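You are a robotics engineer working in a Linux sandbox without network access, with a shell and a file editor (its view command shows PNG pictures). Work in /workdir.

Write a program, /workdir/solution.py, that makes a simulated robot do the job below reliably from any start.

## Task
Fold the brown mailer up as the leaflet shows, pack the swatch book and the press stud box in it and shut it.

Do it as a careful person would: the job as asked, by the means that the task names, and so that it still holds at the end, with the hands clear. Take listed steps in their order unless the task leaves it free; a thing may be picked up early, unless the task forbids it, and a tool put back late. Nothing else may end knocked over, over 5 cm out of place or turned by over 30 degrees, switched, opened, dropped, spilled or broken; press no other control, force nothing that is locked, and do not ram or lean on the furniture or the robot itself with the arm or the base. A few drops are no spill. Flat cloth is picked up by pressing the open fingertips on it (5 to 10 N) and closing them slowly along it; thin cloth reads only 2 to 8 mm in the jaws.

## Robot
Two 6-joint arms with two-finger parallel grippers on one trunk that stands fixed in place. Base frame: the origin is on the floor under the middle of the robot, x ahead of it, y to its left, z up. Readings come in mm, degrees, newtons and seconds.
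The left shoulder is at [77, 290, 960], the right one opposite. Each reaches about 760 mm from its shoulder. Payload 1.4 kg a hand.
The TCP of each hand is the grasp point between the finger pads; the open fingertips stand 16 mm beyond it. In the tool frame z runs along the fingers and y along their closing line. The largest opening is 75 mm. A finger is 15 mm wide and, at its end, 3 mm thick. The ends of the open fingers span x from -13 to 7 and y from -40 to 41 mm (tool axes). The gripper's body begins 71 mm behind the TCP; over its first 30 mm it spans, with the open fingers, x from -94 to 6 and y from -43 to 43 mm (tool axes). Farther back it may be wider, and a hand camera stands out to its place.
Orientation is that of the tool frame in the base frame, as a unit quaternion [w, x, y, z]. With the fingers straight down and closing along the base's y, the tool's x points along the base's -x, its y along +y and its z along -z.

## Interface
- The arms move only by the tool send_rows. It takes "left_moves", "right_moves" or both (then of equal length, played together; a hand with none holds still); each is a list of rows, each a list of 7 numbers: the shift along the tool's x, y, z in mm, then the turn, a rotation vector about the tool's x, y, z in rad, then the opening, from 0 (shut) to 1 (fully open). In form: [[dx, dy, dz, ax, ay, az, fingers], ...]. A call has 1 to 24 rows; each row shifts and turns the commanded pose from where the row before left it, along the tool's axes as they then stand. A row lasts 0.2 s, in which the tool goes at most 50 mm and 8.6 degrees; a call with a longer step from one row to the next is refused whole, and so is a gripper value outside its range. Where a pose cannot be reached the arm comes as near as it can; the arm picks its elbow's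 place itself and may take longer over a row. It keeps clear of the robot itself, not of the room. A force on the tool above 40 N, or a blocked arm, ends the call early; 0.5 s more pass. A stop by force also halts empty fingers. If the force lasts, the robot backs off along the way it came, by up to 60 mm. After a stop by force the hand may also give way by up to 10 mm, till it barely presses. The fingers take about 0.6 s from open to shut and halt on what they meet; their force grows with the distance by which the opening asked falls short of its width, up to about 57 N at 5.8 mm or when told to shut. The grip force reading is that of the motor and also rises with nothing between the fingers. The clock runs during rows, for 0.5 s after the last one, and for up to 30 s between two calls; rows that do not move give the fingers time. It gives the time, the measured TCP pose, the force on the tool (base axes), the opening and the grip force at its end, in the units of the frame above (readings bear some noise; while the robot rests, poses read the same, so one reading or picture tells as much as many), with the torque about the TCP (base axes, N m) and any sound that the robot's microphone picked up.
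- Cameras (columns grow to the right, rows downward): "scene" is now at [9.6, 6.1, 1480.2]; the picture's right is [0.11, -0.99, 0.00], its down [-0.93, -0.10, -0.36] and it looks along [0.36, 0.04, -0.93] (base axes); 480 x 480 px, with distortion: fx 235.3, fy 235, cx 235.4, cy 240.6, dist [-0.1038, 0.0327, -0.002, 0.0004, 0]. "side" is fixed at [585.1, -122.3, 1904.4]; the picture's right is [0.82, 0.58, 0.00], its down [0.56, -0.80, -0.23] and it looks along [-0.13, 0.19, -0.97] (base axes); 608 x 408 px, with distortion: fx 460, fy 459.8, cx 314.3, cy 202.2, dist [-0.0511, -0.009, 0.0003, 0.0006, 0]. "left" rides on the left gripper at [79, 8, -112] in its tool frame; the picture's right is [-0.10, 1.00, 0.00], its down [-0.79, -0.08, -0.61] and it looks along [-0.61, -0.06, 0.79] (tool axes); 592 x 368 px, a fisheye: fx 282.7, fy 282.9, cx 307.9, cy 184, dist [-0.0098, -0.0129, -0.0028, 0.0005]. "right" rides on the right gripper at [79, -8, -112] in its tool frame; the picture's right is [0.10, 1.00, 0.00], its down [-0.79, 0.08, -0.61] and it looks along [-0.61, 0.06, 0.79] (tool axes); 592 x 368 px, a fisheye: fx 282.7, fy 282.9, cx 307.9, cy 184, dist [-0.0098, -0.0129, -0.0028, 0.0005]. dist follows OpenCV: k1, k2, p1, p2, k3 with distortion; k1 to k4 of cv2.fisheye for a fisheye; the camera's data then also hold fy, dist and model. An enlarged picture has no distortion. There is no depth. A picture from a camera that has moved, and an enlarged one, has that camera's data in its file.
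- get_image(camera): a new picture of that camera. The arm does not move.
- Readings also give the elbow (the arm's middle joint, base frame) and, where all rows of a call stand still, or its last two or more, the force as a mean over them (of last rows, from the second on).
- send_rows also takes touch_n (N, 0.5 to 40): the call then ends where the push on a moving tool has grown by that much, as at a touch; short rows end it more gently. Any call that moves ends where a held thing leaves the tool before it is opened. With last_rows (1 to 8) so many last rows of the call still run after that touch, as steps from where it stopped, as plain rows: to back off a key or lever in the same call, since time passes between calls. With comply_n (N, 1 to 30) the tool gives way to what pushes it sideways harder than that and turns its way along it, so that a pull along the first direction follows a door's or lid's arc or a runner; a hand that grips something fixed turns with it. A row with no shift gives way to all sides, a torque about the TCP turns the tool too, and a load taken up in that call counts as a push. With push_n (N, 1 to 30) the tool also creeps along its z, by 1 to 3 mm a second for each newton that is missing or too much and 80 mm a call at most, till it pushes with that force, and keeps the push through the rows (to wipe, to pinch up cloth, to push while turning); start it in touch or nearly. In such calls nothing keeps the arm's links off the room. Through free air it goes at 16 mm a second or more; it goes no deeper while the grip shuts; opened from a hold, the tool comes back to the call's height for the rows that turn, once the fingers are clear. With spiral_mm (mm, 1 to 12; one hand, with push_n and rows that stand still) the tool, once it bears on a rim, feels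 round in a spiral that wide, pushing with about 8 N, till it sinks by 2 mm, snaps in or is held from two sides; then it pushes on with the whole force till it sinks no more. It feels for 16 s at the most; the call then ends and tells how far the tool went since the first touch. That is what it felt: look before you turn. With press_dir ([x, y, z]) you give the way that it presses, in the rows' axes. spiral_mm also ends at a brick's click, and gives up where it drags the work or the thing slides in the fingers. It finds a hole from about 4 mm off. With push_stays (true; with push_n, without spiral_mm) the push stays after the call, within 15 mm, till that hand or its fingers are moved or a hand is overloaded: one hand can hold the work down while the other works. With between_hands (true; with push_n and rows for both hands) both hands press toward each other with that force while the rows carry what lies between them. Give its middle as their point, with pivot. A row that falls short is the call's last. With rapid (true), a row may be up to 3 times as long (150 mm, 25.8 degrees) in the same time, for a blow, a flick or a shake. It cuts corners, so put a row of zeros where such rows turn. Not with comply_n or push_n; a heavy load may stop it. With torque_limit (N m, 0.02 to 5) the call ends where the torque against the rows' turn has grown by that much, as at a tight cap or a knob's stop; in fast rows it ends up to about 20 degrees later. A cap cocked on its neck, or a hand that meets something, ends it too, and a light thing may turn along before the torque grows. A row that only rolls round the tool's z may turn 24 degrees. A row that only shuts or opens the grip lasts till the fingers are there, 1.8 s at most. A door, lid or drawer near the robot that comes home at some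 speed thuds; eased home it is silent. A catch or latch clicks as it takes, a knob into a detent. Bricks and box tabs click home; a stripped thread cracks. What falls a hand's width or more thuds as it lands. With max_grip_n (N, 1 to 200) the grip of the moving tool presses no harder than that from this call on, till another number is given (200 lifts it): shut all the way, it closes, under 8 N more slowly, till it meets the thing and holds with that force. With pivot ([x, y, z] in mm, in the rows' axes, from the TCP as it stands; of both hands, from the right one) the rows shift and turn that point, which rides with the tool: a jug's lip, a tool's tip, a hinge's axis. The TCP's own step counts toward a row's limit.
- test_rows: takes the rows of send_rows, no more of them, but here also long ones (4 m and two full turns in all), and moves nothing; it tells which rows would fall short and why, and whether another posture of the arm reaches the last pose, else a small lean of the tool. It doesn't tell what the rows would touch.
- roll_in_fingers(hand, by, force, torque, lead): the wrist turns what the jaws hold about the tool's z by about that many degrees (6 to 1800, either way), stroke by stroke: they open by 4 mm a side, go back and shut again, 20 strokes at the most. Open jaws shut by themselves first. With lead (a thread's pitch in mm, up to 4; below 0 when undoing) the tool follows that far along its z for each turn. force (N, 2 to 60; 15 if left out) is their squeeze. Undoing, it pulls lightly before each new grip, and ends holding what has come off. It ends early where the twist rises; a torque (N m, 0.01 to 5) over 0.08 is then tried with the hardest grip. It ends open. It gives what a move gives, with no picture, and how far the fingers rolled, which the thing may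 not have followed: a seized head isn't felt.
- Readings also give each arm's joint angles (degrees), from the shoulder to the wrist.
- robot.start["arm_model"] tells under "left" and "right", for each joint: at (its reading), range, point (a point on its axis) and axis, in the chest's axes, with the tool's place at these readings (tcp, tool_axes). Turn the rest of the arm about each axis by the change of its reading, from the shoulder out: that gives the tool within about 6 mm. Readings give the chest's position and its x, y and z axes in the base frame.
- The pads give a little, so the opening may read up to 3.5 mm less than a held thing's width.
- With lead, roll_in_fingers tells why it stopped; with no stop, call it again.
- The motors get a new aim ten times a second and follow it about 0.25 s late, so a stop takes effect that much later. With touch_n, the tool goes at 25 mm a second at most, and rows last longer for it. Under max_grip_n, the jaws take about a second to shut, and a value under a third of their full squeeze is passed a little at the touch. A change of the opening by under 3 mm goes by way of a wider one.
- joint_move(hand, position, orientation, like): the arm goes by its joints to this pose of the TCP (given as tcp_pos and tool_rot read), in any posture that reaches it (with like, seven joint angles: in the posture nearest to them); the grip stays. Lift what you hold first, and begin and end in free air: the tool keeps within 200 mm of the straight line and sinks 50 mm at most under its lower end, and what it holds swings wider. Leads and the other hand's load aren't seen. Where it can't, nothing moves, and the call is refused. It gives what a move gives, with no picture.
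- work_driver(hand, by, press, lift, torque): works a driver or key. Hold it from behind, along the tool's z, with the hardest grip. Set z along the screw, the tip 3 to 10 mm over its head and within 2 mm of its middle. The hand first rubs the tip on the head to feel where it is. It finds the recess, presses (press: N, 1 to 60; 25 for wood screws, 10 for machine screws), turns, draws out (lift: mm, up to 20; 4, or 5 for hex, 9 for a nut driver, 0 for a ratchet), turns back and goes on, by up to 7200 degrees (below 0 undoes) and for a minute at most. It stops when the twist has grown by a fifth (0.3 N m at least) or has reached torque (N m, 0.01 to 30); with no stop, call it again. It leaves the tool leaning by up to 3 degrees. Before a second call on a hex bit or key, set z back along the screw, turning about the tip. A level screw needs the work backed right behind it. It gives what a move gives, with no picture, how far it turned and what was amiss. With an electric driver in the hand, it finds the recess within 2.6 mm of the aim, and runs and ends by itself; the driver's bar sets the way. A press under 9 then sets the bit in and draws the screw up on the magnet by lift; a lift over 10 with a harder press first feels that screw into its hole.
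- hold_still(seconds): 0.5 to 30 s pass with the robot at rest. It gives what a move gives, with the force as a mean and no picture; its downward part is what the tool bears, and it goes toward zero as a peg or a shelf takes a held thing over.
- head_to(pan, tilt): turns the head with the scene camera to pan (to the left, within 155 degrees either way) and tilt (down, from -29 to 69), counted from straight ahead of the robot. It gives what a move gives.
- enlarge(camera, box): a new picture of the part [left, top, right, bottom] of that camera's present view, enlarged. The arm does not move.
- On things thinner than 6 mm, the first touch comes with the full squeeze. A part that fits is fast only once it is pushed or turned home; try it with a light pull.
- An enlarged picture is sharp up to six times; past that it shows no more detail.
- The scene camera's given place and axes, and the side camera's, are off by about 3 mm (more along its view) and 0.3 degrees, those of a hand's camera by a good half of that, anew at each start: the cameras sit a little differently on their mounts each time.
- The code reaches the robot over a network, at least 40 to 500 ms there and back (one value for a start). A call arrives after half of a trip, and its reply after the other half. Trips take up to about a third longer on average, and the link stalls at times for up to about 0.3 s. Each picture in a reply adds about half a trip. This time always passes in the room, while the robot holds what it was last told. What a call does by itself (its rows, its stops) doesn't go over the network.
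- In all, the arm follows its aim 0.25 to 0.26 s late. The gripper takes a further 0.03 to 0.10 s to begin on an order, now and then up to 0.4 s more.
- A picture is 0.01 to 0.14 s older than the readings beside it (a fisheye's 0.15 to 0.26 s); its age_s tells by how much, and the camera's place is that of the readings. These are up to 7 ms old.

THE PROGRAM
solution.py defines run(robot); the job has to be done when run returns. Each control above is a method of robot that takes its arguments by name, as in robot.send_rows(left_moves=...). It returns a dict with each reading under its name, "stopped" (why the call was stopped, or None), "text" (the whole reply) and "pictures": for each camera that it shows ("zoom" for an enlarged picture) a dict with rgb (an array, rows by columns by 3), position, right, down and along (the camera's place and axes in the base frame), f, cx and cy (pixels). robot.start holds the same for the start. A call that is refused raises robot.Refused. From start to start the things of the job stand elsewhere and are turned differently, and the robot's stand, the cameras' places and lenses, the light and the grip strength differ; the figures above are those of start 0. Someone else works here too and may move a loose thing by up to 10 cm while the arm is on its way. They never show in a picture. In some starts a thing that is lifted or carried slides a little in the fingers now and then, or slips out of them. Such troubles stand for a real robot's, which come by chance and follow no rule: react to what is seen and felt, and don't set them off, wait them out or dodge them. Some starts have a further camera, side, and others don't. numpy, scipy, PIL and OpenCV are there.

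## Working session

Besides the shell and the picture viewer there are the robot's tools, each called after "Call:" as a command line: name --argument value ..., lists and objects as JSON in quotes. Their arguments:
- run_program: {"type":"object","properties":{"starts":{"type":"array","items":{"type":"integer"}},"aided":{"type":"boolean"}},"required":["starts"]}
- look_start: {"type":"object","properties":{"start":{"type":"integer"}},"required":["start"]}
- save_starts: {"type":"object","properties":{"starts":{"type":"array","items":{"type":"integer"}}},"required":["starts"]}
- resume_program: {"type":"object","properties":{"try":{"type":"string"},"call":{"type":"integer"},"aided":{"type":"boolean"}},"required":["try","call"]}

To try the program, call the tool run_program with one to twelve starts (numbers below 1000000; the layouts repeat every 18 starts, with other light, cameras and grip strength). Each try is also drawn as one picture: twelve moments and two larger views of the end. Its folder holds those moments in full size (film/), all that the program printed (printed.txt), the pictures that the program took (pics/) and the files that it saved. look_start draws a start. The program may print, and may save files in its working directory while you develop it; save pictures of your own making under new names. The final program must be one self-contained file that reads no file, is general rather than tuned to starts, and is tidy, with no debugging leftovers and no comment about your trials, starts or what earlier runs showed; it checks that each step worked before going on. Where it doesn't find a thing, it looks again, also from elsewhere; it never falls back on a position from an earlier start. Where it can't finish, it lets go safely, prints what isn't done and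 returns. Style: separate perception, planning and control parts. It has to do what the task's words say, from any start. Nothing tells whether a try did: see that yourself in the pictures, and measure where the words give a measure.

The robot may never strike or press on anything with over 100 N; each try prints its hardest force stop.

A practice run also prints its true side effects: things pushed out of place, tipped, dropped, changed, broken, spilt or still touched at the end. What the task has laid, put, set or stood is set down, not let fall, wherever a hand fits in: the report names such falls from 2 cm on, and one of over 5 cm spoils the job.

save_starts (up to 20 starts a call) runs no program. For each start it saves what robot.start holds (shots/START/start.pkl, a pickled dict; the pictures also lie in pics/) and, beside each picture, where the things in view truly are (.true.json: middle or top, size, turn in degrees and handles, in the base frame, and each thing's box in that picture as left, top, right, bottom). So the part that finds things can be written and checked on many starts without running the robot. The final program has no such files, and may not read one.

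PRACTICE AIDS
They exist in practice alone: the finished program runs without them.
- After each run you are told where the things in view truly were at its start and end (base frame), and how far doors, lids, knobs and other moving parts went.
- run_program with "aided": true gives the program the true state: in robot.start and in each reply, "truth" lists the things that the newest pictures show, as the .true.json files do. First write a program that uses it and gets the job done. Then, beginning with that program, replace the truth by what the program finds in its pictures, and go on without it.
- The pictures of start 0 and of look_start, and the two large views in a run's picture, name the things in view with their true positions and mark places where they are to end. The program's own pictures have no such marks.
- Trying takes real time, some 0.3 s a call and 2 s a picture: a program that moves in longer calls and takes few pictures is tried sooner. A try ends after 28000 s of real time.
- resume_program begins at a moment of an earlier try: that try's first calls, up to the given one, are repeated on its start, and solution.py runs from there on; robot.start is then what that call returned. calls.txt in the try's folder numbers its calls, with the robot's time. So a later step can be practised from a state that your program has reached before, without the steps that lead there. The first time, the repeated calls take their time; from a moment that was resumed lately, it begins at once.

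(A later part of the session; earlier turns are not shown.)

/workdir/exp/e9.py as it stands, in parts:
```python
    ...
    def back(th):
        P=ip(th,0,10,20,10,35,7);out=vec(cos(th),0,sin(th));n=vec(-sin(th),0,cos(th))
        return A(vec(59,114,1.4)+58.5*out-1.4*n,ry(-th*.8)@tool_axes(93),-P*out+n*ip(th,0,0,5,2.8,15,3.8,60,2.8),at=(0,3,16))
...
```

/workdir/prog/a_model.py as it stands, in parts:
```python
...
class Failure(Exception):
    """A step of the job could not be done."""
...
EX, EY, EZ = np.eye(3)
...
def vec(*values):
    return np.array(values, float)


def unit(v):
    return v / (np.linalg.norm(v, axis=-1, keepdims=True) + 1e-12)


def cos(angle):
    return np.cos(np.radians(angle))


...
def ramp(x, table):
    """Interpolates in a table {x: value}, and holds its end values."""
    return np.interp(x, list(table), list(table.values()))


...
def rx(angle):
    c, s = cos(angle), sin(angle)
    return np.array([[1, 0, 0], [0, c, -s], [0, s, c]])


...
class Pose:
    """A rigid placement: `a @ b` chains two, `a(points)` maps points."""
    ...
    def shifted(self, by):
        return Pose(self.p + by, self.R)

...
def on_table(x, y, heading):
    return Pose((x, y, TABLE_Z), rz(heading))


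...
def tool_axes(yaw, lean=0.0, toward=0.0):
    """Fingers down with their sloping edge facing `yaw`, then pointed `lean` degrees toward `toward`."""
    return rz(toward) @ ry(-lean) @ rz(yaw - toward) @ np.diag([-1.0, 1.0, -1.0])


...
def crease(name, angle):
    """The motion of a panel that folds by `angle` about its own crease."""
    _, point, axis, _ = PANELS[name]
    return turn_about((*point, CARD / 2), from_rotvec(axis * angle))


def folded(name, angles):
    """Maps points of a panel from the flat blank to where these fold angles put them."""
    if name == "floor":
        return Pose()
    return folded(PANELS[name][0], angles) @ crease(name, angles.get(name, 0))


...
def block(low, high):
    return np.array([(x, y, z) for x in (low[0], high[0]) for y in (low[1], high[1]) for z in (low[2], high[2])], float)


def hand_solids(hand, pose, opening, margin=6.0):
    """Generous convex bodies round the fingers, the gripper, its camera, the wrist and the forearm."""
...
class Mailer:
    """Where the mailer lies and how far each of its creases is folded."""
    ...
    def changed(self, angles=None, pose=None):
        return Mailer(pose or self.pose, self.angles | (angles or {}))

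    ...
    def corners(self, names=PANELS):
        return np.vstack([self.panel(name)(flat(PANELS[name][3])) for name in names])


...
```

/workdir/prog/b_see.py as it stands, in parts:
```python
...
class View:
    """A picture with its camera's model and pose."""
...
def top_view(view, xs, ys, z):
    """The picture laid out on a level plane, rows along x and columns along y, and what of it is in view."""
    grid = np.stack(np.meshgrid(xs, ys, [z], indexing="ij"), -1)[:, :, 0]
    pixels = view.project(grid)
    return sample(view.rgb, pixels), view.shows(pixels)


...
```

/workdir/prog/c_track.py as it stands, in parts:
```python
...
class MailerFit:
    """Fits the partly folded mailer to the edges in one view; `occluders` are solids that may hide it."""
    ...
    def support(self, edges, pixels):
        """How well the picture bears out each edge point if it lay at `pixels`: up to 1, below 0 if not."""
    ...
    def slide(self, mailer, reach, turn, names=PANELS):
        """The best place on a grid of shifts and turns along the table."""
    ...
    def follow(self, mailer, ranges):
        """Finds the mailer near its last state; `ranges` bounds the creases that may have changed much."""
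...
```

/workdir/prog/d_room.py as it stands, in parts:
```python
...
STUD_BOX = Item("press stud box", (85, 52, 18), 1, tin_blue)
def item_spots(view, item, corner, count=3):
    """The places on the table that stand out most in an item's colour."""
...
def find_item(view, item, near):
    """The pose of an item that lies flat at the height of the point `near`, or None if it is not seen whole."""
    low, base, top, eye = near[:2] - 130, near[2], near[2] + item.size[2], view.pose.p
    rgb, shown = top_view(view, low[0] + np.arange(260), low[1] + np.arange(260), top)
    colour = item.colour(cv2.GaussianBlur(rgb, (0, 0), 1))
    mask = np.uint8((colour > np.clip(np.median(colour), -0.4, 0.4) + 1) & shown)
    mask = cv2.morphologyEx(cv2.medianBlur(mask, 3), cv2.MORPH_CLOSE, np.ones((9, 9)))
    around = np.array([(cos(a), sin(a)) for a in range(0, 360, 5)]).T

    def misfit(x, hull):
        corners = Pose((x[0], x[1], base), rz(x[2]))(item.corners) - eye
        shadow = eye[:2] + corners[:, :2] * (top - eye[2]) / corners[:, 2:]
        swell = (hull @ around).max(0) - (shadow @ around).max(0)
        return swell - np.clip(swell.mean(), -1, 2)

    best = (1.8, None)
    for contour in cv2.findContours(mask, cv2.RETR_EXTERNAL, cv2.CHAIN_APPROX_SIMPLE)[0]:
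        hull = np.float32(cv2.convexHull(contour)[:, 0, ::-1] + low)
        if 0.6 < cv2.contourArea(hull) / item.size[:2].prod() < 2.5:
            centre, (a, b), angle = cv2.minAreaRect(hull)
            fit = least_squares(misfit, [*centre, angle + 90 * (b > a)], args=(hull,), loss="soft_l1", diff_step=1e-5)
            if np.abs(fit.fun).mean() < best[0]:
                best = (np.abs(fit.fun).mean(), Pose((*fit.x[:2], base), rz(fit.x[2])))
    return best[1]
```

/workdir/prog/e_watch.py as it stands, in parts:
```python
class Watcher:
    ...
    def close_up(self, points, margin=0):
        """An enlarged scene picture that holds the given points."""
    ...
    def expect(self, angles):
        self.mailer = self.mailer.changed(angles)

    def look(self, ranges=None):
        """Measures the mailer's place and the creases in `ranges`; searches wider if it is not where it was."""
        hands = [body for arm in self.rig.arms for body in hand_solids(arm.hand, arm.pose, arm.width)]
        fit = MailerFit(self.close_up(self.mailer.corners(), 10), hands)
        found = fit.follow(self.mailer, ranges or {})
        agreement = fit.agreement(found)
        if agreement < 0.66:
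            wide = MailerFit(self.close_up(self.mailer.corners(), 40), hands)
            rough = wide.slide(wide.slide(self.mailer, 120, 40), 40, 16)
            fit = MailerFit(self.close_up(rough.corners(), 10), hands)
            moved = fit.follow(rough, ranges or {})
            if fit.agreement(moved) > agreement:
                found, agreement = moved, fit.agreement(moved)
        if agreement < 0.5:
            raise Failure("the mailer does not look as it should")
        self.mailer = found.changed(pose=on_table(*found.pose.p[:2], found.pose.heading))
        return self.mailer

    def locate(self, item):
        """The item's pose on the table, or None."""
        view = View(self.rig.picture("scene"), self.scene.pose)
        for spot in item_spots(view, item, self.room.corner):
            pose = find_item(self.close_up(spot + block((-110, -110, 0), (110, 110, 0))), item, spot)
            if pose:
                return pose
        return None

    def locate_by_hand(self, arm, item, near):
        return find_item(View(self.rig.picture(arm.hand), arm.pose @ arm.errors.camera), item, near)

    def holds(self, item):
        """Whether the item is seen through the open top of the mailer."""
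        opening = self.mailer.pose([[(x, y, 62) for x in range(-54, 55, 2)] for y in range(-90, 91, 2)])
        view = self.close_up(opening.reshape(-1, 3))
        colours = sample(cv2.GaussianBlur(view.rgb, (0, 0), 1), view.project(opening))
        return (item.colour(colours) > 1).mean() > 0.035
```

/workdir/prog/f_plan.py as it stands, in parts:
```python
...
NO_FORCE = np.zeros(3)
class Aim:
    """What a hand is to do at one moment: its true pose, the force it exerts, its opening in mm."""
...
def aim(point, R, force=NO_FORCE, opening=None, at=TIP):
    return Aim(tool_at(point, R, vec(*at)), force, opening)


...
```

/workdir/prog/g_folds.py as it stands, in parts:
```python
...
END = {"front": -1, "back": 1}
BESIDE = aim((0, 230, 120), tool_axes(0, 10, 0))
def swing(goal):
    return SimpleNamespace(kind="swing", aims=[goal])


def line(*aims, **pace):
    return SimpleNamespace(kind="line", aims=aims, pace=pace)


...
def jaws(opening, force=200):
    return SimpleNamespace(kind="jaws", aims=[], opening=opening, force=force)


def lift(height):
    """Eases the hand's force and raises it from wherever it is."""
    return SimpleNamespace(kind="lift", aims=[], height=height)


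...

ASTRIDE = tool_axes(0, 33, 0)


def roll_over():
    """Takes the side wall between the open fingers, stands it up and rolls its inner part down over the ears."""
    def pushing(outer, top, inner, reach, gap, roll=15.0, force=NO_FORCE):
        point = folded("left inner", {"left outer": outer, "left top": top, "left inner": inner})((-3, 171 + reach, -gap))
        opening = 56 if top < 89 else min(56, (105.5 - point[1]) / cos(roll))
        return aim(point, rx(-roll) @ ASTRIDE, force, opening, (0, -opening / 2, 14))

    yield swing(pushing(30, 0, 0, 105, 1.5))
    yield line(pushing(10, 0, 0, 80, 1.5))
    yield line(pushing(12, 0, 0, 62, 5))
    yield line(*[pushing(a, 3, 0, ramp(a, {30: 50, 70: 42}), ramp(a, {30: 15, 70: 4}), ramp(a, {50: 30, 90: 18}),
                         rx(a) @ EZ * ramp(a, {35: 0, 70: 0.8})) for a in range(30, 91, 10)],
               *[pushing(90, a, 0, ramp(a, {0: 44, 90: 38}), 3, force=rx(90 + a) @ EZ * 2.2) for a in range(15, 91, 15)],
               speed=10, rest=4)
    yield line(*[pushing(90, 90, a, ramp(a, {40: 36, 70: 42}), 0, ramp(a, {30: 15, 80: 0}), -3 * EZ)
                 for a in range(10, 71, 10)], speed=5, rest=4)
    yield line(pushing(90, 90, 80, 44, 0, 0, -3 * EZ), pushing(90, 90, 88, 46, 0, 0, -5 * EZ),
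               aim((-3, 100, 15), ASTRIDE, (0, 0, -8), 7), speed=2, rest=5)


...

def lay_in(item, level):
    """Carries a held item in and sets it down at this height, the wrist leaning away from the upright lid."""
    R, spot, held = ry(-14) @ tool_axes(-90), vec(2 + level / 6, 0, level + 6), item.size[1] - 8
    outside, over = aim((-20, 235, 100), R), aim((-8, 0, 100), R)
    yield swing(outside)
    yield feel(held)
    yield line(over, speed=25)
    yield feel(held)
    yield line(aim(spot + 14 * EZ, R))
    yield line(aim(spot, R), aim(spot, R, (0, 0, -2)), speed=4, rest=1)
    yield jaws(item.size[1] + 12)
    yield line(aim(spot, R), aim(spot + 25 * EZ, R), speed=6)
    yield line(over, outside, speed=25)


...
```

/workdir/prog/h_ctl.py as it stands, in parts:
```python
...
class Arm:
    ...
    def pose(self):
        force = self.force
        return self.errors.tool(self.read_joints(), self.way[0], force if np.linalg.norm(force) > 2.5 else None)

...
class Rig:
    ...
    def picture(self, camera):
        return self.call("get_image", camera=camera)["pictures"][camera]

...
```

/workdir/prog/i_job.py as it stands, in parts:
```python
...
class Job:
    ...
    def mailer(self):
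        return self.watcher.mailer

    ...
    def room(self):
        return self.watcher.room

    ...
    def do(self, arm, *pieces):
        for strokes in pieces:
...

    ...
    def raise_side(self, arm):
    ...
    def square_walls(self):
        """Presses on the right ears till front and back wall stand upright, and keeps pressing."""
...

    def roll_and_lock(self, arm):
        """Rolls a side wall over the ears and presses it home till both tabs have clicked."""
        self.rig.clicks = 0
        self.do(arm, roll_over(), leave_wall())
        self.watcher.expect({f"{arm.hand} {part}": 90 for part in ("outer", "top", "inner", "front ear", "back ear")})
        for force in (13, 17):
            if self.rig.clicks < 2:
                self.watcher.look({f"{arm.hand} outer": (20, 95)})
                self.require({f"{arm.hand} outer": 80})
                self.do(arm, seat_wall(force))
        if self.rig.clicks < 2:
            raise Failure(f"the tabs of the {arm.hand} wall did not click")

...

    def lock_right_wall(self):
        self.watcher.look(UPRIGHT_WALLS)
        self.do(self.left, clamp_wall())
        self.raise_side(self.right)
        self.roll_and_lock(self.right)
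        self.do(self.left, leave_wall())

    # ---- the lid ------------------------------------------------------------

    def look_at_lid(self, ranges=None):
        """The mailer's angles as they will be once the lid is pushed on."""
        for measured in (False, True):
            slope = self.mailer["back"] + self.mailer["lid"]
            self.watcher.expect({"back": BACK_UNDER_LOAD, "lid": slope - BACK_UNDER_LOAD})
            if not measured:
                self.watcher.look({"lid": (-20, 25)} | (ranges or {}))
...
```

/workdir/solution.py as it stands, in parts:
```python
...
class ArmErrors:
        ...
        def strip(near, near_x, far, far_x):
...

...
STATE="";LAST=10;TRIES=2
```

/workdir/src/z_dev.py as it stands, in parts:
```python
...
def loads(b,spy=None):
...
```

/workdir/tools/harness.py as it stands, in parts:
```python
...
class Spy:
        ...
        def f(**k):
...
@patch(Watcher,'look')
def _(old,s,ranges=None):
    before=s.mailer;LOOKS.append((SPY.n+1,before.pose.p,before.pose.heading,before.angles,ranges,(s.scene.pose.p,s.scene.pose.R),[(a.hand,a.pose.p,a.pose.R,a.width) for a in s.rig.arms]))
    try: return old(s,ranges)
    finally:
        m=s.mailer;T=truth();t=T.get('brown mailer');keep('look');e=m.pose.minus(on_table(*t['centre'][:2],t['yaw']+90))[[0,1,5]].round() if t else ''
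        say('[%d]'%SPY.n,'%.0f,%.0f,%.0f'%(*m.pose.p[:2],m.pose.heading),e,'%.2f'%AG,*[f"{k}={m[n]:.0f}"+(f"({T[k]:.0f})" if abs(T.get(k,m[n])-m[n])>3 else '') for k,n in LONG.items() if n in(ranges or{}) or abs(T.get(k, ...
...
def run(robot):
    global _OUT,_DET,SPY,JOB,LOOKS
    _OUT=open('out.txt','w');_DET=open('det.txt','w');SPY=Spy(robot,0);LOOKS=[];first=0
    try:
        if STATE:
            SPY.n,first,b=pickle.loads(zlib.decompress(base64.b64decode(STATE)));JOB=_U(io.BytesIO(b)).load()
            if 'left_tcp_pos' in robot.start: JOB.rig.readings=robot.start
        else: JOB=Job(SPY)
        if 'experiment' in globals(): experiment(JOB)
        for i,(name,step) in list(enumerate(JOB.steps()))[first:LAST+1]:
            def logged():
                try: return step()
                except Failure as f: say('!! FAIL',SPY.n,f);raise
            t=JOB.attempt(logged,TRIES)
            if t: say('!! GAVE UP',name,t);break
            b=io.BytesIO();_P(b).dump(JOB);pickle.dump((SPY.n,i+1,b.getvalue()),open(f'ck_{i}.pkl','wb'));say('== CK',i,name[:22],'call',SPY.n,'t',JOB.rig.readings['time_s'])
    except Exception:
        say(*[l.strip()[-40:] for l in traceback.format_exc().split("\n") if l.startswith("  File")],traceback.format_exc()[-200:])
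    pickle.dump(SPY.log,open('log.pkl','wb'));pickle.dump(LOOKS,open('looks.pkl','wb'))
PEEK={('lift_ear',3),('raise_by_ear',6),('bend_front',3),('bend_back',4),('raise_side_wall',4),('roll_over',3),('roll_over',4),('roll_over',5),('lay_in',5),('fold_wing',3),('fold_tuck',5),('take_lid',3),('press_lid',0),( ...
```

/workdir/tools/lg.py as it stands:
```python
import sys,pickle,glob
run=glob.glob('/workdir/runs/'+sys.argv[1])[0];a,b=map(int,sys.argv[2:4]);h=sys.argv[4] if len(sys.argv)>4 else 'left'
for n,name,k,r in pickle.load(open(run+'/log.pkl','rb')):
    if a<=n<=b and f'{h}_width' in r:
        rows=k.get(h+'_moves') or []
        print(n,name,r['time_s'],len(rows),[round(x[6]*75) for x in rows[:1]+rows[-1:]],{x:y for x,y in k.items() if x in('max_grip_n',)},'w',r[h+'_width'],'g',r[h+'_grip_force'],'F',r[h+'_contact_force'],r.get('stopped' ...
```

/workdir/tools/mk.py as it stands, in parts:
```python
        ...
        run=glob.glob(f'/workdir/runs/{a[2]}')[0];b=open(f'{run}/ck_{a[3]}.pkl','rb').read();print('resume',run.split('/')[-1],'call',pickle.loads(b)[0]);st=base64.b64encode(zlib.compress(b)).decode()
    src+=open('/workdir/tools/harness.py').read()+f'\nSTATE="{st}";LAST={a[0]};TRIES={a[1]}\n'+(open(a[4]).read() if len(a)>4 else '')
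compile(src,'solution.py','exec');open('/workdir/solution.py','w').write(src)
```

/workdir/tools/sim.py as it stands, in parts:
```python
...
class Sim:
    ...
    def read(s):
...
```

View /workdir/pics/m.png

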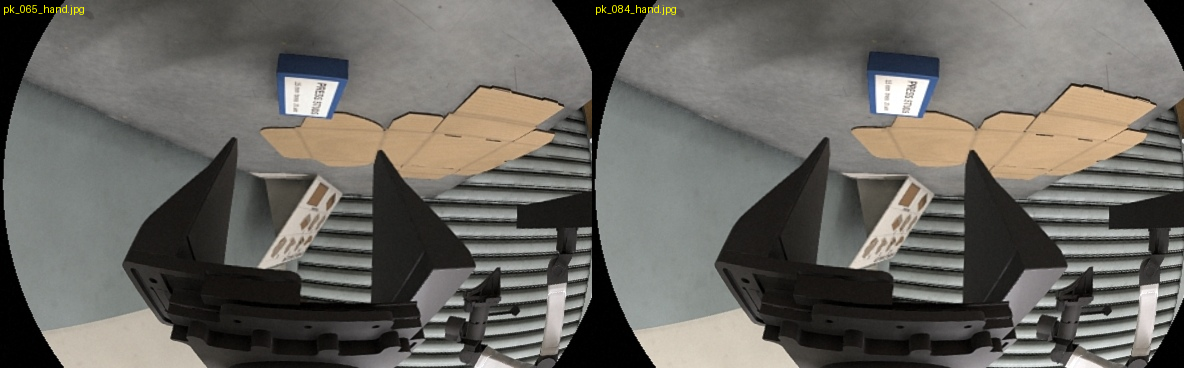

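```bash
cd /workdir && cat tools/plib.py; ls runs/046_start23/pics | tail -22 | tr '\n' ' '; sed -n '/^def working_pose/,$p' prog/f_plan.py; sed -n '1,/^BOOK/p' prog/d_room.py
```

```text
import sys,glob,pickle,json,time
def program(): return '\n\n\n'.join(open(f).read().strip('\n') for f in sorted(glob.glob('/workdir/prog/[a-z]_*.py')))+'\n'
exec(compile(program(),'prog','exec'))
np.set_printoptions(precision=1, suppress=True, linewidth=200, legacy='1.25')
078_scene.json 078_scene.png 079_zoom.json 079_zoom.png 081_right.json 081_right.png 095_zoom.json 095_zoom.png 096_scene.json 096_scene.png 097_zoom.json 097_zoom.png 098_scene.json 098_scene.png 099_zoom.json 099_zoom.png 100_scene.json 100_scene.png 101_zoom.json 101_zoom.png 103_right.json 103_right.png def working_pose(room):
    """Where both arms reach the mailer well, and it and they stay on the table and clear of the room."""
    def cost(pose):
        terms = np.r_[(pose.p[0] - 395) / 25, pose.p[1] / 50, pose.heading / 4,
                      shortfall(room.gap(pose(WORK_EXTREMES)), 25) / 8,
                      shortfall(pose.p[:2] - room.corner, vec(66, 285)) / 8]
        return terms @ terms

    return min((on_table(x, y, heading) for x in range(370, 435, 4) for y in range(-90, 61, 6)
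                for heading in range(-3, 9)), key=cost)


def slide_path(room, start, goal):
    """Poses that take the flat blank from `start` to `goal`, bent round the leaflet where need be."""
    turn = wrap(goal.heading - start.heading)

    def path(detour):
        return [tool_at(start(BLANK_MIDDLE) * (1 - u) + goal(BLANK_MIDDLE) * u + detour * min(1, 5 * u, 5 - 5 * u),
                        rz(start.heading + ramp(u, {0.15: 0, 1: turn})), BLANK_MIDDLE) for u in np.linspace(0, 1, 21)]

    def cost(detour):
        gaps = np.array([room.gap(pose(rim)).min() for pose in path(detour)])
        return np.linalg.norm(detour) + 3 * np.square(shortfall(gaps, min(22, gaps[0], gaps[-1]))).max()

    rim = edge_samples(OUTLINE, 12)[0]
    return path(min((vec(x, y, 0) for x in range(-60, 61, 15) for y in range(-105, 31, 15)), key=cost))


def drag_points(start, end):
    """For each hand, the point of the blank to drag it by from `start` to `end`."""
    across = rz(-start.heading - wrap(end.heading - start.heading) / 2) @ EY
    return {hand: vec(15, 0, CARD) + 110 * side * across for hand, side in SIDE.items()}


def needed_areas(room, start, goal):
    """What the blank will sweep on its way to `goal`, and where the hands will work low round it."""
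    return [pose(flat(OUTLINE)) for pose in slide_path(room, start, goal)] + [goal(zone) for zone in LOW_HAND_ZONES]


class FreeTable:
    """How far the table's points are from the given polygons."""

    def __init__(self, room, polygons):
        self.corner = room.corner
        free = np.ones(np.int32(TABLE_SIZE + 200), np.uint8)
        for polygon in polygons:
            cv2.fillPoly(free, [self.cells(polygon)[:, ::-1].copy()], 0)
        self.distance = cv2.distanceTransform(free, cv2.DIST_L2, 5)

    def cells(self, points):
        return np.int32(np.clip(points[..., :2] - self.corner + 100, 0, TABLE_SIZE + 199))

    def gap(self, points):
        cells = self.cells(points)
        return self.distance[cells[..., 0], cells[..., 1]].min(-1)

    def places(self, item, hand, near):
        """Free poses for an item within a hand's reach, the roomiest and nearest first."""
        spots = np.array([(*self.corner + (x, y), TABLE_Z) for x in range(34, 420, 8) for y in range(34, 1050, 8)])
        spots = spots[np.linalg.norm((spots - arm_base(hand))[:, :2], axis=1) < 500]
        headings = np.arange(0, 180, 15)
        feet = np.array([spots[:, None] + item.foot @ rz(heading).T for heading in headings])
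        gaps, edges = self.gap(feet), (feet[..., :2] - self.corner).min((2, 3))
        costs = np.linalg.norm(spots - near, axis=1) + shortfall(gaps, 30) ** 2 + shortfall(edges, 20) ** 2
        usable = np.argwhere((gaps > 14) & (edges > 6))
        for turn, spot in usable[costs[tuple(usable.T)].argsort()[:600]]:
            for half_turn in (0, 180):
                yield Pose(spots[spot], rz(headings[turn] + half_turn))


def comfort(errors, room, pose, others=()):
    """Above zero where an arm can come down to this tool pose within its limits and clear of the room."""
    return min(min(4 * errors.joints(backed_off(pose, back))[1] + back / 2 - 8,
                   room.arm_gap(errors.hand, backed_off(pose, back), others) - 8) for back in (0, 50, 100))


ANY_LEAN = (0, 10, -10, 20, -20, 30, -30, 38, 45)


def best_grip(errors, room, pose, leans=(0,), others=()):
    """The first comfortable tool pose across the width of an item at `pose`, in the item's frame, and its comfort."""
    best = (None, -np.inf)
    for lean in leans:
        for yaw in (0, 180):
            grip = tool_at((0, 0, 1.5 + 7.5 * abs(sin(lean))), tool_axes(yaw, lean, yaw))
            best = max(best, (grip, comfort(errors, room, pose @ grip, others)), key=lambda pair: pair[1])
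        if best[1] > 8:
            break
    return best


def parking_pose(room, places, giver, grip, taker, leans=(0,)):
    """The first of `places` at which one arm can set an item down with `grip` and another take it, or None."""
    return next((place for place in places
                 if comfort(giver, room, place @ grip) > 0 and best_grip(taker, room, place, leans)[1] > 8), None)


def calibration_poses(errors, room, frame):
    """Tool poses from which a hand's camera sees the working place in many different ways."""
    side = SIDE[errors.hand]
    target = frame((40, 20 * side, 0))
    azimuth = atan2(*(target - arm_base(errors.hand))[1::-1])
    for roll, lean, toward, distance in ((-90, 25, 0, 290), (-55, 30, -90, 270), (-20, 0, 0, 250), (0, 30, 0, 330),
                                         (30, 30, 90, 280), (60, 15, 180, 250), (95, 25, 30, 300), (90, 15, -90, 240)):
        R = tool_axes(azimuth + roll * side, lean, azimuth + toward * side)
        pose = tool_at(target, R, errors.camera((0, 0, distance)))
        pose = pose.shifted(EZ * max(0, TABLE_Z + 75 - pose.p[2]))
        for outward in sorted(range(-80, 81, 20), key=abs):
            moved = pose.shifted(rz(azimuth) @ EX * outward)
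            if errors.joints(moved)[1] > 4 and room.arm_gap(errors.hand, moved) > 30:
                yield moved
                break
def table_corner(view):
    """The near right corner of the table, where the grey top begins against the dark or brown room."""
    xs, ys = np.arange(176, 800, 4.0), np.arange(-720, 420, 4.0)
    rgb, _ = top_view(view, xs, ys, TABLE_Z)
    grey = np.log(rgb[..., 2] + 15) - np.clip(warmth(rgb), 0, None)
    ahead = np.percentile((grey[5:] - grey[:-5])[:, ys > -260], 75, axis=1)
    front = xs[np.convolve(ahead, np.ones(5), "same").argmax()] + 10 if ahead.max() > 0.45 else xs[0] + 20
    aside = np.median((grey[:, 5:] - grey[:, :-5])[xs > front + 30], axis=0)
    return vec(front, ys[np.convolve(aside, np.ones(5), "same")[ys[:-5] < -150].argmax()] + 10)


def find_leaflet(view, corner):
    """The pose of the leaflet stand's near right foot corner, or None if no white board stands on the table."""
    foot = np.array([(0, y, 0) for y in range(10, 250, 20)], float)
    edge = np.linspace(0.04, 0.9, 12)[:, None] * LEAFLET_EDGE
    inside, outside = np.r_[foot + (3, 0, 6), edge + 5 * EY], np.r_[foot - 7 * EX, edge - 5 * EY]
    light = np.log(cv2.GaussianBlur(view.rgb[..., 2], (0, 0), 0.7) + 15)
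    places = np.array([(*corner + (x, y), TABLE_Z) for x in range(150, 480, 4) for y in range(300, 900, 4)])
    best = (0.15, None)
    for heading in np.arange(-20, 21, 2.5):
        bright, dull = (sample(light, view.project(places[:, None] + points @ rz(heading).T))
                        for points in (inside, outside))
        scores = np.clip(bright - dull, -0.4, 0.4).mean(1)
        if scores.max() > best[0]:
            best = (scores.max(), Pose(places[scores.argmax()], rz(heading)))
    return best[1]


def leather_red(rgb):
    return np.minimum(redness(rgb) / 0.16, warmth(rgb) / 0.3)


def tin_blue(rgb):
    return -warmth(rgb) / 0.4


BOOK = Item("swatch book", (110, 49, 17), 7, leather_red)
```

```bash
cd /workdir && cat >> tools/plib.py <<'E'
import io
class _U(pickle.Unpickler):
    def persistent_load(s,i): return None if i=='robot' else np.zeros(i,'f') if isinstance(i,tuple) else globals()[i]
def load_ck(run,i): return _U(io.BytesIO(pickle.load(open(glob.glob(f'/workdir/runs/{run}')[0]+f'/ck_{i}.pkl','rb'))[2])).load()
def load_log(run): return {n:(name,k,r) for n,name,k,r in pickle.load(open(glob.glob(f'/workdir/runs/{run}')[0]+'/log.pkl','rb'))}
def pic_at(run,n):
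    L=load_log(run);d=glob.glob(f'/workdir/runs/{run}')[0];ns=[m for m in L if L[m][2].get('pictures')]
    fs=sorted(f for f in glob.glob(d+'/pics/*.png') if not f.split('/')[-1].startswith('000'))[-len(ns):]
    p=dict(list(L[n][2]['pictures'].values())[0]);p['rgb']=cv2.imread(fs[ns.index(n)])[...,::-1].copy();return p
def readings_at(run,n):
    L=load_log(run);return next(L[m][2] for m in range(n,0,-1) if m in L and 'left_tcp_pos' in L[m][2])
E
cat > /tmp/t1.py <<'E'
exec(open('/workdir/tools/plib.py').read())
job=load_ck('046_start23',0);job.rig.readings=readings_at('046_start23',65);arm=job.right
v=View(pic_at('046_start23',65),arm.pose@arm.errors.camera);print(v.pose.p)
near=vec(628,-119,740);low=near[:2]-130
rgb,shown=top_view(v,low[0]+np.arange(260),low[1]+np.arange(260),758)
c=STUD_BOX.colour(cv2.GaussianBlur(rgb,(0,0),1));m=(c>np.clip(np.median(c),-.4,.4)+1)&shown
cv2.imwrite('/workdir/pics/m.png',np.hstack([rgb[...,::-1],np.dstack([m*255]*3)]).astype('u1'))
print(find_item(v,STUD_BOX,near))
E
python3 /tmp/t1.py
```

```text
[ 564.7 -329.6  858. ]
None
```

View /workdir/pics/m.png

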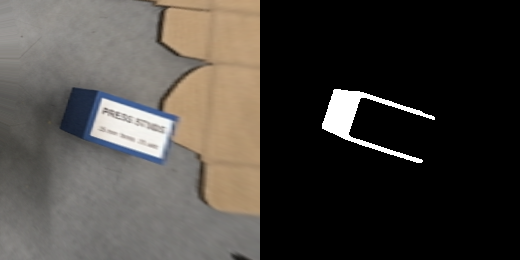

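```bash
cd /workdir && cat > tools/ed.py <<'E'
def rep(f,a,b):
    f='/workdir/prog/'+f if '/' not in f else f
    s=open(f).read();assert s.count(a)==1,(f,s.count(a),a[:60]);open(f,'w').write(s.replace(a,b))
def repdef(f,start,end,b):
    f='/workdir/prog/'+f;s=open(f).read();assert s.count(start)==1,(s.count(start),start);i=s.index(start);j=s.index(end,i+1) if end else len(s);open(f,'w').write(s[:i]+b+s[j:])
E
cat > /tmp/p.py <<'E'
exec(open('/workdir/tools/ed.py').read())
rep('d_room.py','best = (1.8, None)','best = (1.6 / unit(eye - near)[2], None)')
repdef('e_watch.py','    def locate_by_hand','    def holds','''    def locate_by_hand(self, arm, item, near):
        """The pose of an item under a hand: by that hand's camera if it can tell, else by the scene camera."""
        return (find_item(View(self.rig.picture(arm.hand), arm.pose @ arm.errors.camera), item, near)
                or self.locate_near(item, near))

''')
repdef('e_watch.py','    def locate(self, item)','    def locate_by_hand','''    def locate(self, item):
        """The item's pose on the table, or None."""
        spots = item_spots(View(self.rig.picture("scene"), self.scene.pose), item, self.room.corner)
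        return next(filter(None, (self.locate_near(item, spot) for spot in spots)), None)

    def locate_near(self, item, spot):
        return find_item(self.close_up(spot + block((-110, -110, 0), (110, 110, 0))), item, spot)

''')
repdef('g_folds.py','def roll_over():','def lay_in(','''def on_inner_wall(outer, top, inner, reach, gap, roll=15.0, force=NO_FORCE):
    """The inner finger on the inner wall, `reach` from its crease; the outer finger backs the upright outer wall."""
    point = folded("left inner", {"left outer": outer, "left top": top, "left inner": inner})((-3, 171 + reach, -gap))
    opening = 56 if top < 89 else min(56, (105.5 - point[1]) / cos(roll))
    return aim(point, rx(-roll) @ ASTRIDE, force, opening, (0, -opening / 2, 14))


def stand_wall_up():
    """Stands a raised side wall up and lays its inner part level over the ears."""
    yield swing(on_inner_wall(30, 0, 0, 105, 1.5))
    yield line(on_inner_wall(10, 0, 0, 80, 1.5))
    yield line(on_inner_wall(13, 0, 0, 62, 5))
    yield line(*[on_inner_wall(a, 3, 0, ramp(a, {30: 50, 70: 42}), ramp(a, {30: 15, 70: 4}), ramp(a, {50: 30, 90: 18}),
                               rx(a) @ EZ * ramp(a, {35: 0, 70: 0.8})) for a in range(30, 91, 10)],
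               *[on_inner_wall(90, a, 0, ramp(a, {0: 44, 90: 38}), 3, force=rx(90 + a) @ EZ * 2.2)
                 for a in range(15, 91, 15)], speed=10, rest=4)


def catch_wall():
    """Stands a side wall up again that has been rolled over once and has sprung back."""
    def behind(angle, gap, force=0.0):
        turn = crease("left outer", angle)
        return aim(turn((-3, 153, -gap)), rx(-ramp(angle, {45: 50, 90: 15})) @ ASTRIDE, turn.R @ EZ * force, 52, (0, 26, 14))

    yield swing(Aim(behind(45, 14).pose.shifted((0, 30, 50)), opening=52))
    yield line(behind(45, 14))
    yield line(*[behind(angle, 0, 1.2) for angle in range(45, 91, 9)], speed=5, rest=3)


def roll_inner_wall(start):
    """Rolls the inner wall down over the ears between the two fingers."""
    yield line(*[on_inner_wall(90, 90, a, ramp(a, {40: 36, 70: 42}), 0, ramp(a, {30: 15, 80: 0}), -3 * EZ)
                 for a in range(start, 71, 10)], speed=5, rest=2)


def astride_wall():
    yield swing(aim((10, 100, 100), PALM_DOWN, opening=40))
    yield line(aim((28, 98, 30), PALM_DOWN))


def seat_wall(force):
    """Shuts the jaws loosely round the rolled wall, rising so that its tabs clear the floor, and presses it home."""
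    yield line(aim((28, 95, 27), PALM_DOWN, opening=21), speed=8, rest=1)
    yield line(aim((28, 97, 29), PALM_DOWN, EZ, 16), aim((28, 99, 31), PALM_DOWN, EZ, 12),
               aim((28, 100, 32), PALM_DOWN, opening=8.8), rest=2)
    yield line(aim((28, 100, 20), PALM_DOWN), aim((28, 100, 20), PALM_DOWN, -force * EZ), speed=4, rest=3)
    yield line(aim((28, 100, 22), PALM_DOWN))


def clamp_wall():
    yield swing(aim((-20, 100, 110), ASTRIDE, opening=36))
    yield line(aim((-3, 100, 30), ASTRIDE))
    yield line(aim((-3, 100, 18), ASTRIDE, opening=14), aim((-3, 100, 15), ASTRIDE, (0, 0, -9), 7), speed=5, rest=2)


def leave_wall():
    yield lift(3)
    yield jaws(38)
    yield lift(85)
    yield swing(BESIDE)


''')
rep('g_folds.py','ASTRIDE = tool_axes(0, 33, 0)\n','ASTRIDE, PALM_DOWN = tool_axes(0, 33, 0), tool_axes(0, 52, 0)\n')
repdef('i_job.py','    def roll_and_lock','    # ---- the lid','''    def side_state(self, arm):
        """Whether a side wall is still "unrolled", has been rolled and has "sprung" back, or "stands" rolled."""
        parts = [f"{arm.hand} {part}" for part in ("outer", "top", "inner")]
        return self.watcher.choose({state: (dict(zip(parts, angles)), {parts[0]: span}) for state, angles, span in (
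            ("unrolled", (25, 0, 0), (-5, 70)), ("sprung", (50, 53, 58), (30, 75)), ("stands", (90, 85, 90), (80, 95)))})

    def roll_and_lock(self, arm, state):
        """Rolls a side wall over the ears and presses it home till both tabs have clicked."""
        self.rig.clicks = 0
        if state == "unrolled":
            self.raise_side(arm)
            self.do(arm, stand_wall_up(), roll_inner_wall(10))
        elif state == "sprung":
            self.do(arm, catch_wall(), roll_inner_wall(30))
        else:
            self.do(arm, astride_wall())
        for force in (9, 12, 15, 15):
            if self.rig.clicks < 2:
                self.do(arm, seat_wall(force))
        self.do(arm, leave_wall())
        self.watcher.expect({f"{arm.hand} {wall} ear": 90 for wall in END})
        if self.side_state(arm) != "stands" or self.rig.clicks < 2 and state != "stands":
            raise Failure(f"the tabs of the {arm.hand} wall are not in their slots")

    def lock_left_wall(self):
        state = self.side_state(self.left)
        if state != "stands":
            self.square_walls()
        self.roll_and_lock(self.left, state)
        self.do(self.right, [lift(60), swing(aim((0, 230, 120), tool_axes(80, 10, -90)))])

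    def lock_right_wall(self):
        state = self.side_state(self.right)
        self.do(self.left, clamp_wall())
        self.roll_and_lock(self.right, state)
        self.do(self.left, leave_wall())

''')
E
python3 /tmp/p.py; python3 /tmp/t1.py; cat prog/c_track.py
```

```text
[ 564.7 -329.6  858. ]
<__main__.Pose object at 0x7f8476228fb0>
def first_hit(eye, points, solids):
    """How far along the sight line to each point the first solid lies: 1 at the point, infinite for none."""
    if not solids:
        return np.full(len(points), np.inf)
    planes = np.array(solids, np.float32).transpose(1, 0, 2)
    slope = planes[..., :3] @ (points - eye).T.astype(np.float32) + 1e-9
    crossing = -(planes[..., :3] @ eye.astype(np.float32) + planes[..., 3])[..., None] / slope
    enter, leave = np.where(slope < 0, crossing, 0).max(0), np.where(slope > 0, crossing, np.inf).min(0)
    return np.where((enter < leave) & (enter > 0), enter, np.inf).min(0)


def crowding(pixels, across):
    """How many edge points share each one's stretch of the picture."""
    apart = pixels[None] - pixels[:, None]
    over = (apart * across[:, None]).sum(-1) ** 2
    return (np.exp(-over / 8 - ((apart ** 2).sum(-1) - over) / 9) * (across @ across.T) ** 2).sum(1)


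class MailerFit:
    """Fits the partly folded mailer to the edges in one view; `occluders` are solids that may hide it."""

    def __init__(self, view, occluders=()):
        self.view, self.occluders = view, list(occluders)
        smooth = cv2.GaussianBlur(view.rgb, (0, 0), 0.8)
        warm = warmth(smooth)
        lit = smooth.mean(-1) > 45
        grey, brown = np.percentile(warm[lit], (6, 90))
        card = np.clip(((warm - grey) / max(brown - grey, 0.3) - 0.2) / 0.5, 0, 1)
        self.features = np.dstack([np.log(smooth.mean(-1) + 15), card]).astype(np.float32)

    def edges(self, mailer, names=PANELS, width=3.0):
        """The edge points in sight, their pixels, the ways across them, and whether card lies on either side."""
        view, eye, solids = self.view, self.view.pose.p, mailer.solids()
        owners, flat, points, tangents = [], [], [], []
        for name in names:
            p, t, creases = PANEL_EDGES[name]
            sharp = np.array([not c or mailer[c] > 25 for c in creases])
            pose = mailer.panel(name)
            owners += [name] * sharp.sum()
            flat.append(p[sharp]), points.append(pose(p[sharp])), tangents.append(t[sharp] @ pose.R.T)
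        owners, flat, points, tangents = np.array(owners), np.vstack(flat), np.vstack(points), np.vstack(tangents)
        aside = np.cross(unit(points - eye), tangents)
        keep = (first_hit(eye, points, solids + self.occluders) > 1) & view.shows(view.project(points), 6)
        owners, flat, points, tangents, aside = owners[keep], flat[keep], points[keep], tangents[keep], aside[keep]
        pixels, across = image_normals(view, points, unit(aside), tangents)
        step = unit(aside) * (width * np.linalg.norm(points - eye, axis=1) / view.data["f"])[:, None]

        def card_at(targets):
            depth = first_hit(eye, targets, solids)
            hit = np.abs(mailer.pose.inv()(eye + np.minimum(depth, 9)[:, None] * (targets - eye)))
            return np.isfinite(depth) & ~np.all((hit > (*SLOT[0], 0)) & (hit < (*SLOT[2], CARD)), axis=1)

        card = np.stack([card_at(points - step), card_at(points + step)], -1)
        return SimpleNamespace(owners=owners, flat=flat, points=points, pixels=pixels, across=across, card=card,
                               width=width, weight=np.minimum(np.linalg.norm(aside, axis=1), 1 / crowding(pixels, across)))

    def support(self, edges, pixels):
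        """How well the picture bears out each edge point if it lay at `pixels`: up to 1, below 0 if not."""
        if not len(edges.points):
            return np.zeros(pixels.shape[:-1])
        grid = pixels.reshape(-1, len(edges.points), 2)
        left, before, after, right = (sample(self.features, grid + k * edges.width * edges.across)
                                      for k in (-1, -1 / 3, 1 / 3, 1))
        wrong = np.abs(left[..., 1] - edges.card[:, 0]) + np.abs(right[..., 1] - edges.card[:, 1])
        outline = np.diff(edges.card.astype(int))[:, 0]
        step = after - before
        contrast = np.where(outline, 1.5 * outline * step[..., 1], 0.9 * np.tanh(np.abs(step[..., 0]) / 0.2))
        return np.clip(contrast - 0.2 - 0.6 * wrong, -0.8, 1.3).reshape(pixels.shape[:-1])

    def slide(self, mailer, reach, turn, names=PANELS):
        """The best place on a grid of shifts and turns along the table."""
        scale = self.view.data["f"] / np.linalg.norm(mailer.pose.p - self.view.pose.p)
        edges = self.edges(mailer, names, max(3.0, 0.4 * reach * scale))
        local = mailer.pose.inv()(edges.points)
        shifts = np.linspace(-reach, reach, 13)
        poses = [mailer.pose.nudged(vec(x, y, 0, 0, 0, a)) for x in shifts for y in shifts
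                 for a in np.linspace(-turn, turn, 9)]
        scores = self.support(edges, self.view.project(np.array([pose(local) for pose in poses]))) @ edges.weight
        return mailer.changed(pose=poses[scores.argmax()])

    def scan(self, mailer, name, low, high):
        """The best angle of one crease."""
        angles = np.arange(low, high + 0.1, 0.75 if len(family(name)) > 3 else 1.25)
        scores = []
        for angle in angles:
            edges = self.edges(mailer.changed({name: angle}), family(name))
            scores.append(self.support(edges, edges.pixels) @ edges.weight - 0.03 * abs(angle - mailer[name]))
        return mailer.changed({name: angles[np.argmax(scores)]})

    def refine(self, mailer, spread, creases):
        """Settles the pose (within `spread`) and the angles of `creases` on the nearest edges."""
        def varied(x):
            return mailer.changed({name: mailer[name] + a for name, a in zip(creases, x[6:])}, mailer.pose.nudged(x))

        def pixels_at(x):
            state, points = varied(x), np.zeros_like(edges.flat)
            for name in set(edges.owners):
                points[edges.owners == name] = state.panel(name)(edges.flat[edges.owners == name])
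            return self.view.project(points)

        x = np.zeros(6 + len(creases))
        prior = np.diag(1 / np.square(np.r_[spread, np.full(len(creases), 2.0)]))
        for reach in (4, 2.5, 1.5):
            edges = self.edges(varied(x))
            if len(edges.points) < 20:
                break
            steps = np.arange(-reach, reach + 0.1, 0.25)
            scores = self.support(edges, edges.pixels + steps[:, None, None] * edges.across)
            best = (scores - 0.02 * steps[:, None] ** 2).argmax(0)
            found = (scores.max(0) > 0.25) & (best > 0) & (best < len(steps) - 1)
            jacobian = np.stack([((pixels_at(x + 0.01 * e) - edges.pixels) * edges.across).sum(1) / 0.01
                                 for e in np.eye(len(x))], 1)
            x = x + robust_step(jacobian[found], steps[best][found], prior, x, reach)[0]
        return varied(x)

    def agreement(self, mailer):
        """The share of the edge points in sight that the picture bears out."""
        edges = self.edges(mailer)
        scores = self.support(edges, edges.pixels + vec(-1, 0, 1)[:, None, None] * edges.across).max(0)
        return (scores > 0.1).sum() / max(len(scores), 1)

    def follow(self, mailer, ranges):
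        """Finds the mailer near its last state; `ranges` bounds the creases that may have changed much."""
        changing = {member for name in ranges for member in family(name)}
        steady = [name for name in PANELS if name not in changing]
        mailer = self.slide(self.slide(mailer, 24, 8, steady), 6, 2, steady)
        for again in (False, True):
            for name, (low, high) in ranges.items():
                mailer = self.scan(mailer, name, low, high)
            if not again:
                mailer = self.slide(self.slide(mailer, 12, 3), 4, 1)
        return self.refine(mailer, (3, 3, 0.01, 0.001, 0.001, 1), list(PANELS)[1:])
```

```bash
cd /workdir && cat > /tmp/p.py <<'E'
exec(open('/workdir/tools/ed.py').read())
repdef('e_watch.py','    def look(self','    def locate(self, item)','''    def look(self, ranges=None, cases=({},)):
        """Measures the mailer's place and the creases in `ranges`; searches wider if it is not where it was.

        Each of `cases` is a guess at some angles, and the one that the picture bears out best is taken."""
        hands = [body for arm in self.rig.arms for body in hand_solids(arm.hand, arm.pose, arm.width)]

        def fitted(mailer):
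            guesses = [mailer.changed(case) for case in cases]
            fit = MailerFit(self.close_up(np.vstack([guess.corners() for guess in guesses]), 10), hands)
            best = max((fit.follow(guess, ranges or {}) for guess in guesses), key=fit.evidence)
            return best, fit.agreement(best)

        found, agreement = fitted(self.mailer)
        if agreement < 0.66:
            wide = MailerFit(self.close_up(self.mailer.corners(), 40), hands)
            moved = fitted(wide.slide(wide.slide(self.mailer, 120, 40), 40, 16))
            found, agreement = max((found, agreement), moved, key=lambda pair: pair[1])
        if agreement < 0.5:
            raise Failure("the mailer does not look as it should")
        self.mailer = found.changed(pose=on_table(*found.pose.p[:2], found.pose.heading))
        return self.mailer

''')
repdef('c_track.py','    def agreement','    def follow','''    def best_support(self, mailer):
        edges = self.edges(mailer)
        return self.support(edges, edges.pixels + vec(-1, 0, 1)[:, None, None] * edges.across).max(0), edges.weight

    def agreement(self, mailer):
        """The share of the edge points in sight that the picture bears out."""
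        scores, _ = self.best_support(mailer)
        return (scores > 0.1).sum() / max(len(scores), 1)

    def evidence(self, mailer):
        return np.dot(*self.best_support(mailer))

''')
repdef('i_job.py','    def side_state','    def roll_and_lock','''    def side_state(self, arm):
        """Whether a side wall is still "unrolled", has been rolled and has "sprung" back, or "stands" rolled."""
        outer, top, inner = (f"{arm.hand} {part}" for part in ("outer", "top", "inner"))
        self.watcher.look({outer: (-5, 95)}, [{top: angle, inner: angle + 3} for angle in (0, 55, 86)])
        return "unrolled" if self.mailer[top] < 25 else "sprung" if self.mailer[outer] < 78 else "stands"

''')
rep('/workdir/tools/harness.py','def _(old,s,ranges=None):','def _(old,s,ranges=None,cases=({},)):')
rep('/workdir/tools/harness.py','try: return old(s,ranges)','try: return old(s,ranges,cases)')
rep('/workdir/tools/harness.py',"('roll_over',3),('roll_over',4),('roll_over',5)","('stand_wall_up',3),('catch_wall',2),('roll_inner_wall',0),('seat_wall',1),('seat_wall',2)")
E
python3 /tmp/p.py
cat >> tools/plib.py <<'E'
def look_at(run,n):
    "state before the look whose first picture is call n -> (mailer, fit, truth angles)"
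    d=glob.glob(f'/workdir/runs/{run}')[0];_,p,h,ang,rng,sp,arms=next(l for l in pickle.load(open(d+'/looks.pkl','rb')) if l[0]==n)
    hands=[b for hand,P,R,w in arms for b in hand_solids(hand,Pose(P,R),w)]
    return Mailer(on_table(*p[:2],h)).changed(ang),MailerFit(View(pic_at(run,n),Pose(*sp)),hands),rng
E
cat > /tmp/t2.py <<'E'
exec(open('/workdir/tools/plib.py').read())
print([l[0] for l in pickle.load(open('/workdir/runs/046_start31/looks.pkl','rb'))])
for n,hand in((204,'left'),(227,'left'),(240,'right'),(251,'right'),(265,'right'),(278,'right')):
    try: m,fit,_=look_at('046_start31',n)
    except StopIteration: continue
    t=time.time();out=[]
    for a in(0,55,86):
        f=fit.follow(m.changed({hand+' top':a,hand+' inner':a+3}),{hand+' outer':(-5,95)});out+=['%d: o%.0f ev%.0f ag%.2f'%(a,f[hand+' outer'],fit.evidence(f),fit.agreement(f))]
    print(n,hand,out,round(time.time()-t,1))
E
python3 /tmp/t2.py
```

```text
[45, 46, 82, 89, 91, 123, 127, 151, 160, 167, 176, 184, 193, 201, 204, 209, 211, 213, 227, 240, 251, 265, 278, 297]
204 left ['0: o28 ev247 ag0.92', '55: o94 ev170 ag0.70', '86: o30 ev200 ag0.82'] 3.9
227 left ['0: o89 ev147 ag0.78', '55: o88 ev152 ag0.82', '86: o89 ev170 ag0.93'] 2.8
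240 right ['0: o1 ev215 ag0.92', '55: o96 ev143 ag0.71', '86: o95 ev149 ag0.75'] 3.4
251 right ['0: o28 ev159 ag0.90', '55: o93 ev77 ag0.56', '86: o93 ev84 ag0.63'] 2.8
265 right ['0: o47 ev82 ag0.50', '55: o50 ev163 ag0.85', '86: o50 ev122 ag0.55'] 2.9
278 right ['0: o49 ev149 ag0.64', '55: o50 ev242 ag0.89', '86: o49 ev201 ag0.69'] 3.4
```

```bash
cd /workdir && cat > tools/mk.py <<'E'
#!/usr/bin/env python3
"""mk.py final | mk.py LAST TRIES [run_glob:ck ...] [exp.py] -> solution.py (several checkpoints: chosen by the reply they resume from)"""
import sys,glob,zlib,base64,pickle
src='\n\n\n'.join(open(f).read().strip('\n') for f in sorted(glob.glob('/workdir/prog/[a-z]_*.py')))+'\n';a=sys.argv[1:]
if a[0]!='final':
    st={};exp=''
    for x in a[2:]:
        if x.endswith('.py'): exp+=open(x).read();continue
        g,ck=x.split(':');run=glob.glob(f'/workdir/runs/{g}')[0];b=open(f'{run}/ck_{ck}.pkl','rb').read();n=pickle.loads(b)[0];print('resume',run.split('/')[-1],'call',n)
        st[next(r['text'] for m,_,_,r in pickle.load(open(run+'/log.pkl','rb')) if m==n)[:600]]=base64.b64encode(zlib.compress(b)).decode()
    src+=open('/workdir/tools/harness.py').read()+f'\nSTATES={st!r};LAST={a[0]};TRIES={a[1]}\n'+exp
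compile(src,'solution.py','exec');open('/workdir/solution.py','w').write(src)
E
python3 - <<'E'
exec(open('/workdir/tools/ed.py').read())
rep('/workdir/tools/harness.py',"        if STATE:\n","        if STATES:\n            import difflib;STATE=STATES[max(STATES,key=lambda k:difflib.SequenceMatcher(None,k,robot.start['text'][:600],False).ratio())]\n")
E
python3 tools/mk.py 10 2 046_start31:4 046_start27:4
```

```text
resume 046_start31 call 203
resume 046_start27 call 223
```

Call:
resume_program --try "046_start31" --call 203 --aided true

```text
start 31: the program ran to its end; ended at 803 s after 116 calls; force stops 0; side effects: none; picture: runs/047_start31/film.png
truly, at the start (base frame, mm): brown mailer middle [373.0, 2.0, 741.0], turned -81.0 degrees; swatch book middle [355.0, 390.0, 748.0], turned 65.0 degrees; brown mailer inside top [377.0, 2.0, 743.0], turned -81.0 degrees; press stud box middle [308.0, -296.0, 749.0], turned 6.0 degrees; brown mailer right front ear middle [305.0, -136.0, 741.0], turned to -0.0 degrees (shut 90.0, open 0.0); brown mailer right outer wall middle [394.0, -131.0, 741.0], turned to -0.0 degrees (shut 90.0, open 0.0); brown mailer right wall top middle [399.0, -164.0, 741.0], turned to 0.0 degrees (shut 90.0, open 0.0); brown mailer front wall middle [285.0, -12.0, 741.0], turned to 0.0 degrees (shut 90.0, open 0.0); brown mailer right inner wall middle [404.0, -197.0, 741.0], turned to 0.0 degrees (shut 90.0, open 0.0); brown mailer right back ear middle [480.0, -109.0, 741.0], turned to 0.0 degrees (shut 90.0, open 0.0); brown mailer left front ear middle [267.0, 113.0, 741.0], turned to -0.0 degrees (shut 90.0, open 0.0); brown mailer left wall top middle [347.0, 168.0, 741.0], turned to 0.0 degrees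 (shut 90.0, open 0.0); brown mailer left inner wall middle [342.0, 200.0, 741.0], turned to 0.0 degrees (shut 90.0, open 0.0); brown mailer left outer wall middle [353.0, 134.0, 741.0], turned to -0.0 degrees (shut 90.0, open 0.0); brown mailer back wall middle [462.0, 15.0, 741.0], turned to -0.0 degrees (shut 90.0, open 0.0); brown mailer left back ear middle [441.0, 140.0, 741.0], turned to 0.0 degrees (shut 90.0, open 0.0)
truly, at the end (base frame, mm): brown mailer middle [417.0, 19.0, 742.0], turned -86.0 degrees; swatch book middle [356.0, 430.0, 748.0], turned 0.0 degrees; brown mailer inside top [421.0, 20.0, 743.0], turned -86.0 degrees; press stud box middle [281.0, -330.0, 749.0], turned -45.0 degrees; brown mailer right inner wall middle [432.0, -179.0, 754.0], turned to -0.3 degrees (shut 90.0, open 0.0); brown mailer left lid wing middle [469.0, 138.0, 861.0], turned to 0.2 degrees (shut 90.0, open 0.0); brown mailer left wall top middle [409.0, 119.0, 803.0], turned to 86.0 degrees (shut 90.0, open 0.0); brown mailer left front ear middle [376.0, 117.0, 771.0], turned to 89.5 degrees (shut 90.0, open 0.0); brown mailer left outer wall middle [409.0, 123.0, 772.0], turned to 89.5 degrees (shut 90.0, open 0.0); brown mailer left inner wall middle [409.0, 115.0, 773.0], turned to 93.4 degrees (shut 90.0, open 0.0); brown mailer right wall top middle [430.0, -148.0, 743.0], turned to 19.3 degrees (shut 90.0, open 0.0); mailer leaflet middle [621.0, 462.0, 873.0], turned -94.0 degrees; brown mailer right front ear middle [389.0, -95.0, 771.0], turned to 62.4 degrees (shut 90.0, open 0.0); brown mailer left back ear middle [443.0, 122.0, 772.0], turned to 89.5 degrees (shut 90.0, open 0.0)
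truly, parts that move: brown mailer right front ear turns from 90 (shut) to 0 (open) degrees: -0 at the start, -7.8 to 141.8 on the way, 62.4 at the end; brown mailer right outer wall turns from 90 (shut) to 0 (open) degrees: -0 at the start, -1.8 to 3.5 on the way, -0 at the end; brown mailer right wall top turns from 90 (shut) to 0 (open) degrees: 0 at the start, 0 to 21.1 on the way, 19.3 at the end; brown mailer front wall turns from 90 (shut) to 0 (open) degrees: 0 at the start, 0 to 138.2 on the way, 88.6 at the end; brown mailer right inner wall turns from 90 (shut) to 0 (open) degrees: 0 at the start, -0.6 to 6.2 on the way, -0.3 at the end; brown mailer right back ear turns from 90 (shut) to 0 (open) degrees: 0 at the start, -0.6 to 135.6 on the way, 59.6 at the end; brown mailer left front ear turns from 90 (shut) to 0 (open) degrees: -0 at the start, -7 to 145.6 on the way, 89.5 at the end; brown mailer left wall top turns from 90 (shut) to 0 (open) degrees: 0 at the start, -0.8 to 97.2 on the way, 86 at the end
```

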